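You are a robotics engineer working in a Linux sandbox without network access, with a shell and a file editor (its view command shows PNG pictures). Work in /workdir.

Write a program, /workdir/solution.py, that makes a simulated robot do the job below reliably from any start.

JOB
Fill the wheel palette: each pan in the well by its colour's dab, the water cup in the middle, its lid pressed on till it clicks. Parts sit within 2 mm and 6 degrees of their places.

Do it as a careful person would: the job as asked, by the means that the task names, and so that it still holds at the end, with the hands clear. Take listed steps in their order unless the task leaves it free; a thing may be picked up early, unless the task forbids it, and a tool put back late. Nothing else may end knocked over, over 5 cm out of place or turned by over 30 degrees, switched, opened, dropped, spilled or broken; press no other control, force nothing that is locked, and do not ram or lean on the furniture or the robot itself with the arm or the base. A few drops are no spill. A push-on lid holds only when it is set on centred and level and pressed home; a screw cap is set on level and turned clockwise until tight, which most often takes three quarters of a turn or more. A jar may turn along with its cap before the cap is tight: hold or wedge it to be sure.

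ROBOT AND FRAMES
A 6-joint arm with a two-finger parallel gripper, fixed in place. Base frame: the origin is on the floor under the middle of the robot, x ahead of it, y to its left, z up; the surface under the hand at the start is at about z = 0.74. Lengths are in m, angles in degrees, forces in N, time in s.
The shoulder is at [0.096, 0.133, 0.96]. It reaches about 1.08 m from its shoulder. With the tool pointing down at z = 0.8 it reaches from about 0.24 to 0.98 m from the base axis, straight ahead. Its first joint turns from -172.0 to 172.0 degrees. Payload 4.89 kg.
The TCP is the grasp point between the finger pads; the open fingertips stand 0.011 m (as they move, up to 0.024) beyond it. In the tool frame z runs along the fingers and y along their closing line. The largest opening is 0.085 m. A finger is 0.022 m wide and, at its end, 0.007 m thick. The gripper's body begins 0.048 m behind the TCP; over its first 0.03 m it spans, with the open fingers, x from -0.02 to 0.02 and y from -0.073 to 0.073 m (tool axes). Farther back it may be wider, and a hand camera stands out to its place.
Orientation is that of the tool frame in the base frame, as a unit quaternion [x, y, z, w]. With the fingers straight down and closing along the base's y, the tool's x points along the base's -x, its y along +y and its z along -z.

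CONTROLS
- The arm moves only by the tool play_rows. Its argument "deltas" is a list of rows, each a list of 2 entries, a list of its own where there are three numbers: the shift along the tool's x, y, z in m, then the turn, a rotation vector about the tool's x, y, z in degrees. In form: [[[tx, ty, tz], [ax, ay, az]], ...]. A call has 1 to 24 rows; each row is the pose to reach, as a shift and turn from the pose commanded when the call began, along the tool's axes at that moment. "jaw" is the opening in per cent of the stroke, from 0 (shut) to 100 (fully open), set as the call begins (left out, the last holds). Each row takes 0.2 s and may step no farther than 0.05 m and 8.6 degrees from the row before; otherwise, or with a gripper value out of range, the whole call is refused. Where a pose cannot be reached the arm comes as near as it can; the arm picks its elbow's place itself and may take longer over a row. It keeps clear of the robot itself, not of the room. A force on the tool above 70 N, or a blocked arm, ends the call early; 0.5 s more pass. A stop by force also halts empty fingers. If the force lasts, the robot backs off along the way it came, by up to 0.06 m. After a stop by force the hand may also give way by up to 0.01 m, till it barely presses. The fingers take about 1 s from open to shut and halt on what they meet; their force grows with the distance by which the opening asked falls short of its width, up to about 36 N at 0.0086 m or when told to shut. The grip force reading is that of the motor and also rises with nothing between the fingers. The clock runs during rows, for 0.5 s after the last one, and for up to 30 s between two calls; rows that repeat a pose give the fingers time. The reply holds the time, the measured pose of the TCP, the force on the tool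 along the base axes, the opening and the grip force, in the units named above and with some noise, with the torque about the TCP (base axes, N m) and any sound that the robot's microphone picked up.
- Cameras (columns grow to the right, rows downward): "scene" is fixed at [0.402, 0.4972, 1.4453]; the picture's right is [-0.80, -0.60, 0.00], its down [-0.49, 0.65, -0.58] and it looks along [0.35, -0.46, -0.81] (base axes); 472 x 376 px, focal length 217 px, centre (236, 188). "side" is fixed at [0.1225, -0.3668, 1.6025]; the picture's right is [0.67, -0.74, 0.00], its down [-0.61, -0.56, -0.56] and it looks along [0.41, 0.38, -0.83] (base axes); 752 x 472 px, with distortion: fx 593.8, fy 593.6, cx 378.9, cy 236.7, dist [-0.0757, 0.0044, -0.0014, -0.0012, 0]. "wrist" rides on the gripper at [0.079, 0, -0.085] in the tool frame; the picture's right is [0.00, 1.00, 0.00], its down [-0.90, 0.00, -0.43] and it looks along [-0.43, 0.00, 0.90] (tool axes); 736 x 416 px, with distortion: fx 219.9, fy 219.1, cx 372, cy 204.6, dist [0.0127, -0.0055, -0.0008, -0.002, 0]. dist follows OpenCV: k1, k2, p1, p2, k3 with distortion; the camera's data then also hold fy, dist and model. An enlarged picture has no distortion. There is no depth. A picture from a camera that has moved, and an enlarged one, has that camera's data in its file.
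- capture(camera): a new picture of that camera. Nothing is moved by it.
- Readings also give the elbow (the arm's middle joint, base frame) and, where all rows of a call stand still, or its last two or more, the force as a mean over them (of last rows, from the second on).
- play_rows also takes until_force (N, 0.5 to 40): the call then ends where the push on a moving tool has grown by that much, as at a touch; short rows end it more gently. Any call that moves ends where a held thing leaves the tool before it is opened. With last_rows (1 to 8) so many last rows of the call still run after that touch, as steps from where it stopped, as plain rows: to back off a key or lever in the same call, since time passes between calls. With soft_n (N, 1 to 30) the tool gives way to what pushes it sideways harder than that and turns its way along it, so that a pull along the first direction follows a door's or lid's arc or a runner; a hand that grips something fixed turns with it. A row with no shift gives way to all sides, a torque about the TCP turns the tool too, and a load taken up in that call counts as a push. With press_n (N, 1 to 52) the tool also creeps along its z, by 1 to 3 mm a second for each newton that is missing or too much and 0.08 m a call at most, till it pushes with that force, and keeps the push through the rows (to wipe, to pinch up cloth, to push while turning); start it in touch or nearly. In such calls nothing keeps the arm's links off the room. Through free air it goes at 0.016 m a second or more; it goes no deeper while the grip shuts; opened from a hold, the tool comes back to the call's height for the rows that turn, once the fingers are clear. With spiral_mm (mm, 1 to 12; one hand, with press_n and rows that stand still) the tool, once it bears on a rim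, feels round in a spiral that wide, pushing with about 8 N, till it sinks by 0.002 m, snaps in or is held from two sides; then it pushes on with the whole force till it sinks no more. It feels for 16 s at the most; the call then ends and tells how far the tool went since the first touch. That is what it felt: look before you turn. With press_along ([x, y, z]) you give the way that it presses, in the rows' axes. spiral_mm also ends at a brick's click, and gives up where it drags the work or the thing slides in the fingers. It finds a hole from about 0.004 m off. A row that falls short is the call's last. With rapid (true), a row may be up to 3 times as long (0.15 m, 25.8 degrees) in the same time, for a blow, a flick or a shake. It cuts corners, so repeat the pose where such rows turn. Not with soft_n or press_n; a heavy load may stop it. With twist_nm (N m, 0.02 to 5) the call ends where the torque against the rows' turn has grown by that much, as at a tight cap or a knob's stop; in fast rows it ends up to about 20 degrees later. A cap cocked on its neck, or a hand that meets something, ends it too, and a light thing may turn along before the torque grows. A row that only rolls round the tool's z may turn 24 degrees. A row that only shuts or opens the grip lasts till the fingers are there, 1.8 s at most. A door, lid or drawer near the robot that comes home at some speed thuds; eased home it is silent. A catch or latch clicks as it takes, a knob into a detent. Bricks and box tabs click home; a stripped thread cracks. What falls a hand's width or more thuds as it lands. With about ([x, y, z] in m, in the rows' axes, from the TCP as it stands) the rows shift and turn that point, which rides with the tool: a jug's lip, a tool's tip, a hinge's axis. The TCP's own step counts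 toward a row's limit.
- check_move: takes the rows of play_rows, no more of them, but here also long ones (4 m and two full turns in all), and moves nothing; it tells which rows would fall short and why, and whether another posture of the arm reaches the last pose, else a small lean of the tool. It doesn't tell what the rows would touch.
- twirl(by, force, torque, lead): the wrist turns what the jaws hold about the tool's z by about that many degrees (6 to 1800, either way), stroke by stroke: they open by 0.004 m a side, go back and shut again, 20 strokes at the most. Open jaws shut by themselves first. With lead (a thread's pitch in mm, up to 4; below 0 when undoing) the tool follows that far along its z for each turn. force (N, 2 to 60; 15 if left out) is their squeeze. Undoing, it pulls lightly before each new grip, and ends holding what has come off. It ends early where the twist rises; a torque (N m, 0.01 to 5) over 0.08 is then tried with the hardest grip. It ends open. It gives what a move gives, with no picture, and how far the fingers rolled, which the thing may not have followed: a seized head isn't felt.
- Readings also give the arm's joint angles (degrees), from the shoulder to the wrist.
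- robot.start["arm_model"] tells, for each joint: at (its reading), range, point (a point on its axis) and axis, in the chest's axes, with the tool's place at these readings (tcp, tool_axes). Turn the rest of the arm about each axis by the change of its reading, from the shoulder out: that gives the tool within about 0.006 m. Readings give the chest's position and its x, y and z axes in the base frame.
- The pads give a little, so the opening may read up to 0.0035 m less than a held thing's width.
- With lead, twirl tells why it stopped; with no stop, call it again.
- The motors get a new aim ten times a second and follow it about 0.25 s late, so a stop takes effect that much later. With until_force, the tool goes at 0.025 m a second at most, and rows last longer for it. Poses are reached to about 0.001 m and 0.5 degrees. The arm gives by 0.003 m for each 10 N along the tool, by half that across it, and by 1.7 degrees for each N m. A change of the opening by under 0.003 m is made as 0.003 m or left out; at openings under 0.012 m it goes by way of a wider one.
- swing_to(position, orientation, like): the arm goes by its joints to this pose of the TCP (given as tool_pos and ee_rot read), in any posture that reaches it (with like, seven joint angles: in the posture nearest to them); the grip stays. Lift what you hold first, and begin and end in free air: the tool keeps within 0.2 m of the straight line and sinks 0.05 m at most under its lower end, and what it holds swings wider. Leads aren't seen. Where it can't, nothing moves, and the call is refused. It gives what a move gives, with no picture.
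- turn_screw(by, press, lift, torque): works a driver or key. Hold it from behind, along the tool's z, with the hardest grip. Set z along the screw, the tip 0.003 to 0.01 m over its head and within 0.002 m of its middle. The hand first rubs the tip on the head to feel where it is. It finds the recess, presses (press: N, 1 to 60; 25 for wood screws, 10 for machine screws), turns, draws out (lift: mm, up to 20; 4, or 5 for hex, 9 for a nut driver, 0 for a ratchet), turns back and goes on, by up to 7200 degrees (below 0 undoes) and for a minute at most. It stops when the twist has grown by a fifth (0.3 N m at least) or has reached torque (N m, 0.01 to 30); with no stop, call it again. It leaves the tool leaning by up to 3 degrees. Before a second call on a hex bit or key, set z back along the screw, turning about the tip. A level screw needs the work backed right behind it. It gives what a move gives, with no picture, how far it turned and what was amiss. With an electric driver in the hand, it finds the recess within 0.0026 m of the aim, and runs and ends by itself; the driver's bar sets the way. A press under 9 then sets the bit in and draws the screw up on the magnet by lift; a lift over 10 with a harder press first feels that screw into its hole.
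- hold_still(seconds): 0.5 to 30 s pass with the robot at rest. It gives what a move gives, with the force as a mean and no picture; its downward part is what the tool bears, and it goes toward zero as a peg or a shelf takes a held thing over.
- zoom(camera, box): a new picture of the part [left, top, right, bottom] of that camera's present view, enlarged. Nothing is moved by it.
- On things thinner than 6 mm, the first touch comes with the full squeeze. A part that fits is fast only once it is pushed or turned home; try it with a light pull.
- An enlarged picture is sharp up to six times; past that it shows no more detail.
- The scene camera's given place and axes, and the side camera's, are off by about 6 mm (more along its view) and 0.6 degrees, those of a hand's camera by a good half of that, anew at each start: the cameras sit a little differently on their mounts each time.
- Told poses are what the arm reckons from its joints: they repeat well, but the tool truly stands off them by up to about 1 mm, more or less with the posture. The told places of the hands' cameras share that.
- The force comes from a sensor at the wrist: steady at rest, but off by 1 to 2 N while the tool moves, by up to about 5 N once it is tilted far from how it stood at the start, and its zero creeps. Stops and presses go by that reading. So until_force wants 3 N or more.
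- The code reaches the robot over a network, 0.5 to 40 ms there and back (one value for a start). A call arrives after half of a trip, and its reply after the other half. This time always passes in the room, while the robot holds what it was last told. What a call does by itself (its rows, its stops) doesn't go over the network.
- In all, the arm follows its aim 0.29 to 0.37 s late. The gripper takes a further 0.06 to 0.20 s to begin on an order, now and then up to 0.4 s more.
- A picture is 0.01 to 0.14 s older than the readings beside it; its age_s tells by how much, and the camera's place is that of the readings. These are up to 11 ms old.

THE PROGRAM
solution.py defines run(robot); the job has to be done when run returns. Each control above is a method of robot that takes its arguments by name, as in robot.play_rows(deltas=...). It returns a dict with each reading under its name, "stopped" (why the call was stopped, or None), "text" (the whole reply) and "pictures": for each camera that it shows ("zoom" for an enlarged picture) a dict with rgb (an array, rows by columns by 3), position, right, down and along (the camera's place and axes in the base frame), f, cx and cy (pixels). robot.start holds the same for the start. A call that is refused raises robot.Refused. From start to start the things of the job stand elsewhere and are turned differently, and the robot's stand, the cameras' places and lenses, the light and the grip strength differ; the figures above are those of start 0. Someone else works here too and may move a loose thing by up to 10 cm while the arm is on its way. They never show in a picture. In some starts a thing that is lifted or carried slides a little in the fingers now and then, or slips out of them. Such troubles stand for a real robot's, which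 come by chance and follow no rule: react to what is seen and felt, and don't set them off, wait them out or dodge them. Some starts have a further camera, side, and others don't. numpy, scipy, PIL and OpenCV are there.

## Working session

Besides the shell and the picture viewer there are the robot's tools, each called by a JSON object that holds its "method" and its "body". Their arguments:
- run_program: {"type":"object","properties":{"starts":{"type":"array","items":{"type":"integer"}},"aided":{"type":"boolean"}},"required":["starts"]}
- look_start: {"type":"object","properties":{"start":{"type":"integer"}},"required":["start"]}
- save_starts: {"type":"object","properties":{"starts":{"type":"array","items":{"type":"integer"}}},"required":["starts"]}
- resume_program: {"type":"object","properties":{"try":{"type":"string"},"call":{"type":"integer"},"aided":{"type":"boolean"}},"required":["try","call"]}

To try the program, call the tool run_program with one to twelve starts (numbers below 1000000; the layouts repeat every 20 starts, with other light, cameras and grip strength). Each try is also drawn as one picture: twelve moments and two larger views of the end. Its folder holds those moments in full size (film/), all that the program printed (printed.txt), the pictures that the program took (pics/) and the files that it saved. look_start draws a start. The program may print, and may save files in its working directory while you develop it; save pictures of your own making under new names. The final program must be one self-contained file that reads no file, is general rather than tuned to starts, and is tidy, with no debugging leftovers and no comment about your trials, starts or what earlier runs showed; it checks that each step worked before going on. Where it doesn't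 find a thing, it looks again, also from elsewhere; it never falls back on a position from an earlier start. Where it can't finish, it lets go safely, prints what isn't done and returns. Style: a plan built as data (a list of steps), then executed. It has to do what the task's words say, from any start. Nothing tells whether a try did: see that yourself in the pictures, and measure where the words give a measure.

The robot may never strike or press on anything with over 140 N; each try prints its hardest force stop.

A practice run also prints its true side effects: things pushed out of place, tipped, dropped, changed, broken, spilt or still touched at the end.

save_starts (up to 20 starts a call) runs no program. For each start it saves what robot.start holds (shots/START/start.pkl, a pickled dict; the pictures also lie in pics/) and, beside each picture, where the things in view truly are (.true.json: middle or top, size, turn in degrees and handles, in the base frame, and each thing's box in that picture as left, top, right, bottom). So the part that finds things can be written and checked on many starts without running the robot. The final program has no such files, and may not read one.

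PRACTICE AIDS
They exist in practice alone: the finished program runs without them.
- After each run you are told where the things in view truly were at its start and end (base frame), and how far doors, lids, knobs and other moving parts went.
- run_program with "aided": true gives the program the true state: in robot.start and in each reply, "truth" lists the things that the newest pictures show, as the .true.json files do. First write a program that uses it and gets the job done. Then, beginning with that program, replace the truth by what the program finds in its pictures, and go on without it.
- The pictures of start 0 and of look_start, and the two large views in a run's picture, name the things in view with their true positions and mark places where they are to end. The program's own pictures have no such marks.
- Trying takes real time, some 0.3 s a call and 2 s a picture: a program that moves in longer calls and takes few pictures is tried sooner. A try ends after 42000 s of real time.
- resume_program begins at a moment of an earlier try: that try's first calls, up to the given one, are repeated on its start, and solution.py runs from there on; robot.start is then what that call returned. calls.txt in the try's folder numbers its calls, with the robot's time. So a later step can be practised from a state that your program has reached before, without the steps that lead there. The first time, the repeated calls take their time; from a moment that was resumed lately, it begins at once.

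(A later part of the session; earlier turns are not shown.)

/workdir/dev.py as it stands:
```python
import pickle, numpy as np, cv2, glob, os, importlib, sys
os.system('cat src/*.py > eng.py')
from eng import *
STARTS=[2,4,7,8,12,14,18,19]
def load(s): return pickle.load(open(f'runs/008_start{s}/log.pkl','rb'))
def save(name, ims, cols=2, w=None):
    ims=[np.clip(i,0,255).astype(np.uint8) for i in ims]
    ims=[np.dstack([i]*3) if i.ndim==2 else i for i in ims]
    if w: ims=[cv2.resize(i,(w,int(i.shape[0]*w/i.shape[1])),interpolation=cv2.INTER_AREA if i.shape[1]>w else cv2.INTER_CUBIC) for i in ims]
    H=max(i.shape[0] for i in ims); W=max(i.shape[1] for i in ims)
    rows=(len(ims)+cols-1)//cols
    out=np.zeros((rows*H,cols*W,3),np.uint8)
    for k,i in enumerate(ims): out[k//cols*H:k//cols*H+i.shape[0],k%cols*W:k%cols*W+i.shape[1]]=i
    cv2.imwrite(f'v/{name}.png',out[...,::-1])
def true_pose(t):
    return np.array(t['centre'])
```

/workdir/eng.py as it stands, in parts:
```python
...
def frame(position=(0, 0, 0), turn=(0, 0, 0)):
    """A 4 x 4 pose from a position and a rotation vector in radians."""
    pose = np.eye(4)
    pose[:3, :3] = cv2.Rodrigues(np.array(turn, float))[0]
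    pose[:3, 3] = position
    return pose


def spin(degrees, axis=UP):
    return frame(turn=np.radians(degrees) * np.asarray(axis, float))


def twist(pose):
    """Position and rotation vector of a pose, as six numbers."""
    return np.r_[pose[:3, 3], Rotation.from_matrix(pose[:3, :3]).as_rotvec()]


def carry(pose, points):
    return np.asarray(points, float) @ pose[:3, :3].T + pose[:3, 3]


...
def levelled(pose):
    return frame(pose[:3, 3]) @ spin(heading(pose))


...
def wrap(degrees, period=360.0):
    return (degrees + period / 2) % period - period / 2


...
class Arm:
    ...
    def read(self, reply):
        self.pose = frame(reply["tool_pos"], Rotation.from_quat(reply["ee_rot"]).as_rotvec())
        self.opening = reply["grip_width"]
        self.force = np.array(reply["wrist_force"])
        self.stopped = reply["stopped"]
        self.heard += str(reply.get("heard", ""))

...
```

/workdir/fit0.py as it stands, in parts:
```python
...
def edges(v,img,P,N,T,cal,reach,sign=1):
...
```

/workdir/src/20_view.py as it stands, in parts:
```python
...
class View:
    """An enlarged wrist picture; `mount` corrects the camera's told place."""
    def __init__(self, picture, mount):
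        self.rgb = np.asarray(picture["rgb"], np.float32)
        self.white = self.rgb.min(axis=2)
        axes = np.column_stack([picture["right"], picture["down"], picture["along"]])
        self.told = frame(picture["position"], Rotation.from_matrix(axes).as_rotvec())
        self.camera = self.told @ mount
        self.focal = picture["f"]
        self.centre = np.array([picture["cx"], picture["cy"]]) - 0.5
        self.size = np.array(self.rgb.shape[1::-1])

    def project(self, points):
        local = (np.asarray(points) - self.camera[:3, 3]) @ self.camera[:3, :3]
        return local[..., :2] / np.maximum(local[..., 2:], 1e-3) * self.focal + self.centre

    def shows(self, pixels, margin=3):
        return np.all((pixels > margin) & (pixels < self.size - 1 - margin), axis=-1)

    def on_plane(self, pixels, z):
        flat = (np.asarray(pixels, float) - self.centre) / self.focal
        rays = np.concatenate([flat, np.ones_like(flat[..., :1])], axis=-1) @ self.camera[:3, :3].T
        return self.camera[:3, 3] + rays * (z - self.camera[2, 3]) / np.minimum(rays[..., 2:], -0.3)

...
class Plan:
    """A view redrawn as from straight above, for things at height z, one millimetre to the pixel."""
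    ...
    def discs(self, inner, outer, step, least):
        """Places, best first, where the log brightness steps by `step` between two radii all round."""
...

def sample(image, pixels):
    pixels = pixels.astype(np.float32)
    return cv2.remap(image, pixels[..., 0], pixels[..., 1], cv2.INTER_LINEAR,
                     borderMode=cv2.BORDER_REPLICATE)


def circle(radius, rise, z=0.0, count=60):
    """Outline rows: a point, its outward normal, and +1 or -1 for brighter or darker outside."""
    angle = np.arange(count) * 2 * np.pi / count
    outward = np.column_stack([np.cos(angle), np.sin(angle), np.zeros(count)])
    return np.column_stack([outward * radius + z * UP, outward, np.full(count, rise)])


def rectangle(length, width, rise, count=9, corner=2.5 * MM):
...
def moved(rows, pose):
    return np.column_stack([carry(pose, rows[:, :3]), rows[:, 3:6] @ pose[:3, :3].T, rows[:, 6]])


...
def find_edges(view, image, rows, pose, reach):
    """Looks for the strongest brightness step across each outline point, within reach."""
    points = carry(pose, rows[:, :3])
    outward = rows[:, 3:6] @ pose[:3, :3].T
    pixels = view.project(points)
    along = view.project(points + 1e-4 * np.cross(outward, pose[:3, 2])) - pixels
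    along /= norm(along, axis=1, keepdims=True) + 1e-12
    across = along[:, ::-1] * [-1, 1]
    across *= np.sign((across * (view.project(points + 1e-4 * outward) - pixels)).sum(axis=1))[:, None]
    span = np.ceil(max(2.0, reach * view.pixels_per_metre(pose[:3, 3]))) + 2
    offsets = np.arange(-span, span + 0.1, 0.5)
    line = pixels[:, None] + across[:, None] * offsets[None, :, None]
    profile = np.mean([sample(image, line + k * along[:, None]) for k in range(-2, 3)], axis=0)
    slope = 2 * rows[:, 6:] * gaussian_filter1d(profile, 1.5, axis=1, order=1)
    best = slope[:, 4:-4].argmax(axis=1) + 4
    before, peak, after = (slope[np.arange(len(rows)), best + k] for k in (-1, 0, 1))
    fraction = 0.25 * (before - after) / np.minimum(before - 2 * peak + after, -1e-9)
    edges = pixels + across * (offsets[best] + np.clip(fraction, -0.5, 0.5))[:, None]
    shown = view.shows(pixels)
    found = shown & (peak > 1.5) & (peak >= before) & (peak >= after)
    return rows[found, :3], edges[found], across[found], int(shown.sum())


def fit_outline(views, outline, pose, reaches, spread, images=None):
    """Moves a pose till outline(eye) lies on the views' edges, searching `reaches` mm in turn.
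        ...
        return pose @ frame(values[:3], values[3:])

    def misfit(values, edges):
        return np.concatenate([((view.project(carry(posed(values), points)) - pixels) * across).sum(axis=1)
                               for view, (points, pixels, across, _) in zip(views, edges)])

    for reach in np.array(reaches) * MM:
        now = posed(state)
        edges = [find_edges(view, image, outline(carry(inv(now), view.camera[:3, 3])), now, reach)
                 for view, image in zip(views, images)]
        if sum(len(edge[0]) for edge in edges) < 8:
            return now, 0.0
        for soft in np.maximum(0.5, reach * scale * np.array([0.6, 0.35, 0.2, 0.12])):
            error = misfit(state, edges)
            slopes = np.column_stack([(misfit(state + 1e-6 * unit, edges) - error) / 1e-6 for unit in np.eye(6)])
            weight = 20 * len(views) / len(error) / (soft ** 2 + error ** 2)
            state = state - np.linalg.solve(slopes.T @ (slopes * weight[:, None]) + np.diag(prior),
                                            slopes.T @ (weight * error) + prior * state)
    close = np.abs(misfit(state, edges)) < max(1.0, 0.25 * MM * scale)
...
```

```bash
cd /workdir; cat > src/00_head.py <<'EOF'
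"""Fills the wheel palette: nine pans by their dabs, the water cup in the middle, its lid on.

Everything is found with the wrist camera, which is first calibrated on the palette itself.
A pose is a 4 x 4 matrix in the base frame; a thing's origin is the middle of its top.
"""
from dataclasses import dataclass
from itertools import product
from typing import Callable

import cv2
import numpy as np
from numpy.linalg import inv, norm
from scipy.ndimage import gaussian_filter1d
from scipy.optimize import least_squares, linear_sum_assignment
from scipy.spatial.transform import Rotation

MM = 0.001
DEG = np.pi / 180
UP = np.array([0.0, 0.0, 1.0])
DOWNWARD = np.diag([-1.0, 1.0, -1.0, 1.0])

TABLE_Z = 0.74
BOARD_SIZE = (240 * MM, 620 * MM, 8 * MM)
PALETTE_RADIUS, PALETTE_HEIGHT = 97 * MM, 12 * MM
PALETTE_Z = TABLE_Z + BOARD_SIZE[2] + PALETTE_HEIGHT
WELL_SIZE, WELL_DEPTH = (31.7 * MM, 20.7 * MM), 4 * MM
WELL_CIRCLE, DAB_CIRCLE, MIDDLE_WELL_RADIUS = 62 * MM, 88 * MM, 22.5 * MM

PAINTS = {"yellow": (225, 185, 45), "orange": (215, 105, 35), "red": (190, 40, 40),
          "blue": (65, 90, 180), "teal": (45, 150, 155), "green": (60, 140, 60),
          "brown": (125, 80, 55), "pink": (235, 140, 180), "purple": (120, 75, 170)}


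class Setback(Exception):
    """An attempt didn't work; the step may be tried again."""


EOF
python3 - <<'EOF'
s=open('src/20_view.py').read()
s=s.replace('''        self.size = np.array(self.rgb.shape[1::-1])

''','''        self.size = np.array(self.rgb.shape[1::-1])
        self.hidden = np.zeros(self.white.shape, np.uint8)

''')
s=s.replace('''    def shows(self, pixels, margin=3):
        return np.all((pixels > margin) & (pixels < self.size - 1 - margin), axis=-1)
''','''    def hide(self, points, margin=2 * MM):
        """Marks the part of the picture that a convex body covers."""
        hull = cv2.convexHull(np.clip(self.project(points), -9999, 9999).astype(np.int32))
        cv2.fillConvexPoly(self.hidden, hull, 1)
        cv2.polylines(self.hidden, [hull], True, 1, 1 + int(2 * margin * self.focal / 0.1))

    def shows(self, pixels, margin=3):
        inside = np.all((pixels > margin) & (pixels < self.size - 1 - margin), axis=-1)
        cells = np.clip(pixels, 0, self.size - 1).astype(int)
        return inside & (self.hidden[cells[..., 1], cells[..., 0]] == 0)
''')
s=s.replace('''    """Looks for the strongest brightness step across each outline point, within reach."""''','''    """Looks for the strongest brightness step across each outline point, within reach.

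    Returns which points have one, its pixel and direction, and how many points are in view.
    """''')
s=s.replace("return rows[found, :3], edges[found], across[found], int(shown.sum())","return found, edges[found], across[found], int(shown.sum())")
s=s.replace('''        edges = [find_edges(view, image, outline(carry(inv(now), view.camera[:3, 3])), now, reach)
                 for view, image in zip(views, images)]
''','''        edges = []
        for view, image in zip(views, images):
            rows = outline(carry(inv(now), view.camera[:3, 3]))
            found, *rest = find_edges(view, image, rows, now, reach)
            edges.append((rows[found, :3], *rest))
''')
s=s.replace('''def sample(image, pixels):''','''def triangulate(views, points):
    """The point nearest to the sight lines from each view through its own point."""
    matrix, vector = np.zeros((3, 3)), np.zeros(3)
    for view, point in zip(views, points):
        ray = point - view.camera[:3, 3]
        across = np.eye(3) - np.outer(ray, ray) / (ray @ ray)
        matrix, vector = matrix + across, vector + across @ point
    return np.linalg.solve(matrix, vector)


def sample(image, pixels):''')
open('src/20_view.py','w').write(s)
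EOF
cat > src/30_palette.py <<'EOF'
# ---------------------------------------------------------------- the palette

WELLS = [spin(40 * k) @ frame((WELL_CIRCLE, 0, 0)) for k in range(9)]
DABS = [spin(40 * k) @ frame((DAB_CIRCLE, 0, 0)) for k in range(9)]
WELL_EDGES = [moved(rectangle(*WELL_SIZE, 1), well) for well in WELLS]
MIDDLE_EDGE = circle(MIDDLE_WELL_RADIUS, 1, count=40)
PALETTE_EDGES = np.vstack(WELL_EDGES + [MIDDLE_EDGE])


def paint_of(colour, white):
    """Hue in degrees and log strength of a colour; a white sheen changes neither."""
    red, green, blue = light = (np.asarray(colour) / white) ** 2.2
    return np.array([np.degrees(np.arctan2(0.866 * (green - blue), red - (green + blue) / 2)),
                     np.log(np.ptp(light) + 1e-3)])


def unlikeness(a, b):
    """Under about 1 for the same paint."""
    return float(np.hypot(wrap(a[0] - b[0]) / 7, (a[1] - b[1]) / 0.9))


def spot_palette(view):
    """The rough pose of a bright disc with a ring of nine dabs that lies wholly in view, or None."""
    for place, _ in Plan(view, PALETTE_Z).discs(PALETTE_RADIUS - 3 * MM, PALETTE_RADIUS + 5 * MM, -0.3, 0.5):
        ring = circle(DAB_CIRCLE, 0, count=180)[:, :3]
        if view.shows(view.project(ring + place)).all():
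            white = view.colours(ring + place).min(axis=1)
            wave = -np.mean(white * np.exp(9j * np.arctan2(ring[:, 1], ring[:, 0]))) / white.mean()
            if abs(wave) > 0.1:
                return frame(place) @ spin(np.degrees(np.angle(wave)) / 9)
    return None


def read_dabs(views, palette):
    """The paint of each dab, in the order of WELLS."""
    paints = []
    for dab in DABS:
        spots = carry(palette @ dab, np.outer([-4, 0, 4], [0, MM, 0]))
        beside = carry(palette @ dab, [[-5 * MM, 22 * MM, 0], [-5 * MM, -22 * MM, 0]])
        colours = [np.median(view.colours(spots), axis=0) / view.colours(beside).mean()
                   for view in views if view.shows(view.project(spots)).all()]
        if not colours:
            raise Setback("a dab is out of view")
        paints.append(paint_of(np.median(colours, axis=0), 1.0))
    return paints


def trace_dabs(views, palette):
    """Outline rows of the dabs, which mark the palette's pose when its wells are full."""
    rows = np.vstack([moved(rectangle(9 * MM, 24 * MM, 1, count=12, corner=3.5 * MM)[pick], dab)
                      for dab in DABS for pick in [np.r_[5:7, 12:20, 25:27, 32:40]]])
    places = np.full((len(views), len(rows), 3), np.nan)
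    for place, view in zip(places, views):
        found, pixels, _, _ = find_edges(view, view.white, rows, palette, 3 * MM)
        place[found] = carry(inv(palette), view.on_plane(pixels, palette[2, 3]))
    offsets = ((places - rows[:, :3]) * rows[:, 3:6]).sum(axis=2)
    seen = np.isfinite(offsets).sum(axis=0) >= 3
    rows, offsets = rows[seen], offsets[:, seen]
    rows[:, :3] += np.nanmedian(offsets, axis=0)[:, None] * rows[:, 3:6]
    return rows[np.nanstd(offsets, axis=0) < 0.4 * MM]


def calibrate(views, guess):
    """The camera's mount correction and the palette's pose that agree best with all views."""
    mount, palette, marks = np.eye(4), guess, PALETTE_EDGES[::5, :3]
    for reaches, spread in (((6, 4, 2, 1, 0.7), (8, 8, 8, 2, 2, 3)), ((0.7, 0.5), (3, 3, 3, 2, 2, 2))):
        seen = []
        for view in views:
            view.camera = view.told @ mount
            pose, share = fit_outline([view], lambda eye: PALETTE_EDGES, palette, reaches, spread)
            if share > 0.6:
                seen.append((view, view.project(carry(pose, marks))))
        if len(seen) < len(views) - 1:
            raise Setback("the palette's wells don't show well enough")

        def unpack(values):
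            return frame(values[:3], values[3:6]), levelled(guess) @ frame(values[6:9], (0, 0, values[9]))

        def misfit(values):
            correction, pose = unpack(values)
            for view, _ in seen:
                view.camera = view.told @ correction
            return np.concatenate([(view.project(carry(pose, marks)) - pixels).ravel() for view, pixels in seen])

        best = least_squares(misfit, np.zeros(10), x_scale=MM, loss="soft_l1")
        mount, palette = unpack(best.x)
    if np.percentile(np.abs(best.fun), 90) > 2.5:
        raise Setback("the views of the palette disagree")
    for view in views:
        view.camera = view.told @ mount
    return mount, palette


EOF
cat > t9.py <<'EOF'
from dev import *
np.set_printoptions(suppress=True,linewidth=200,precision=2)
cal=pickle.load(open('cal.pkl','rb')); ims=[]
for s in STARTS:
    L=load(s); m,p=cal[s]
    V=[View(L[f'cal{i}']['pic'],np.eye(4)) for i in range(5)]
    g=spot_palette(View(L['survey0']['pic'],np.eye(4)))
    m,p=calibrate(V,g)
    D=trace_dabs(V,p); P=read_dabs(V,p)
    names=list(PAINTS); C=np.array([[unlikeness(paint_of(PAINTS[n],225),q) for q in P] for n in names]); r,c=linear_sum_assignment(C)
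    out=[]
    for v in V:
        a,_=fit_outline([v],lambda e:PALETTE_EDGES,p,(.7,.5),(3,3,3,2,2,2)); b,sh=fit_outline([v],lambda e:D,p,(1,.7,.5),(3,3,3,.3,.3,2))
        out.append(np.r_[twist(inv(a)@b)[[0,1,2,5]]*[1e3,1e3,1e3,57],sh])
    print(s,len(D),c,C[r,c].max().round(2),np.abs(out).max(0),np.mean(out,0))
    if s in (14,18):
        im=cv2.resize(V[1].rgb,None,fx=2,fy=2)
        for u in V[1].project(carry(p,D[:,:3])): cv2.circle(im,tuple((2*u+.5).round().astype(int).tolist()),1,(0,0,0),-1)
        ims.append(im[:720,350:1150])
save('a',ims,2)
EOF
python3 t9.py
```

```text
2 178 [7 8 0 4 5 6 1 2 3] 1.09 [0.16 0.1  0.16 0.04 1.  ] [ 0.03 -0.03 -0.02 -0.01  1.  ]
4 175 [7 8 0 4 5 6 1 2 3] 0.45 [0.22 0.18 0.34 0.02 1.  ] [ 0.01 -0.   -0.21 -0.    1.  ]
7 180 [7 8 0 4 5 6 1 2 3] 0.57 [0.25 0.16 0.22 0.01 1.  ] [ 0.04  0.01 -0.18 -0.    1.  ]
8 180 [7 8 0 4 5 6 1 2 3] 0.47 [0.15 0.13 0.12 0.02 1.  ] [ 0.02 -0.02 -0.07  0.01  1.  ]
12 180 [7 8 0 4 5 6 1 2 3] 0.46 [0.07 0.08 0.33 0.01 1.  ] [-0.03  0.    0.19  0.    1.  ]
14 177 [7 8 0 4 5 6 1 2 3] 0.52 [0.22 0.11 0.11 0.09 1.  ] [ 0.02  0.01 -0.02  0.03  1.  ]
18 180 [7 8 0 4 5 6 1 2 3] 0.51 [0.2  0.1  0.14 0.02 1.  ] [ 0.06 -0.01  0.09  0.    1.  ]
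19 180 [7 8 0 4 5 6 1 2 3] 1.16 [0.27 0.15 0.17 0.02 1.  ] [ 0.07 -0.01 -0.11 -0.01  1.  ]
```

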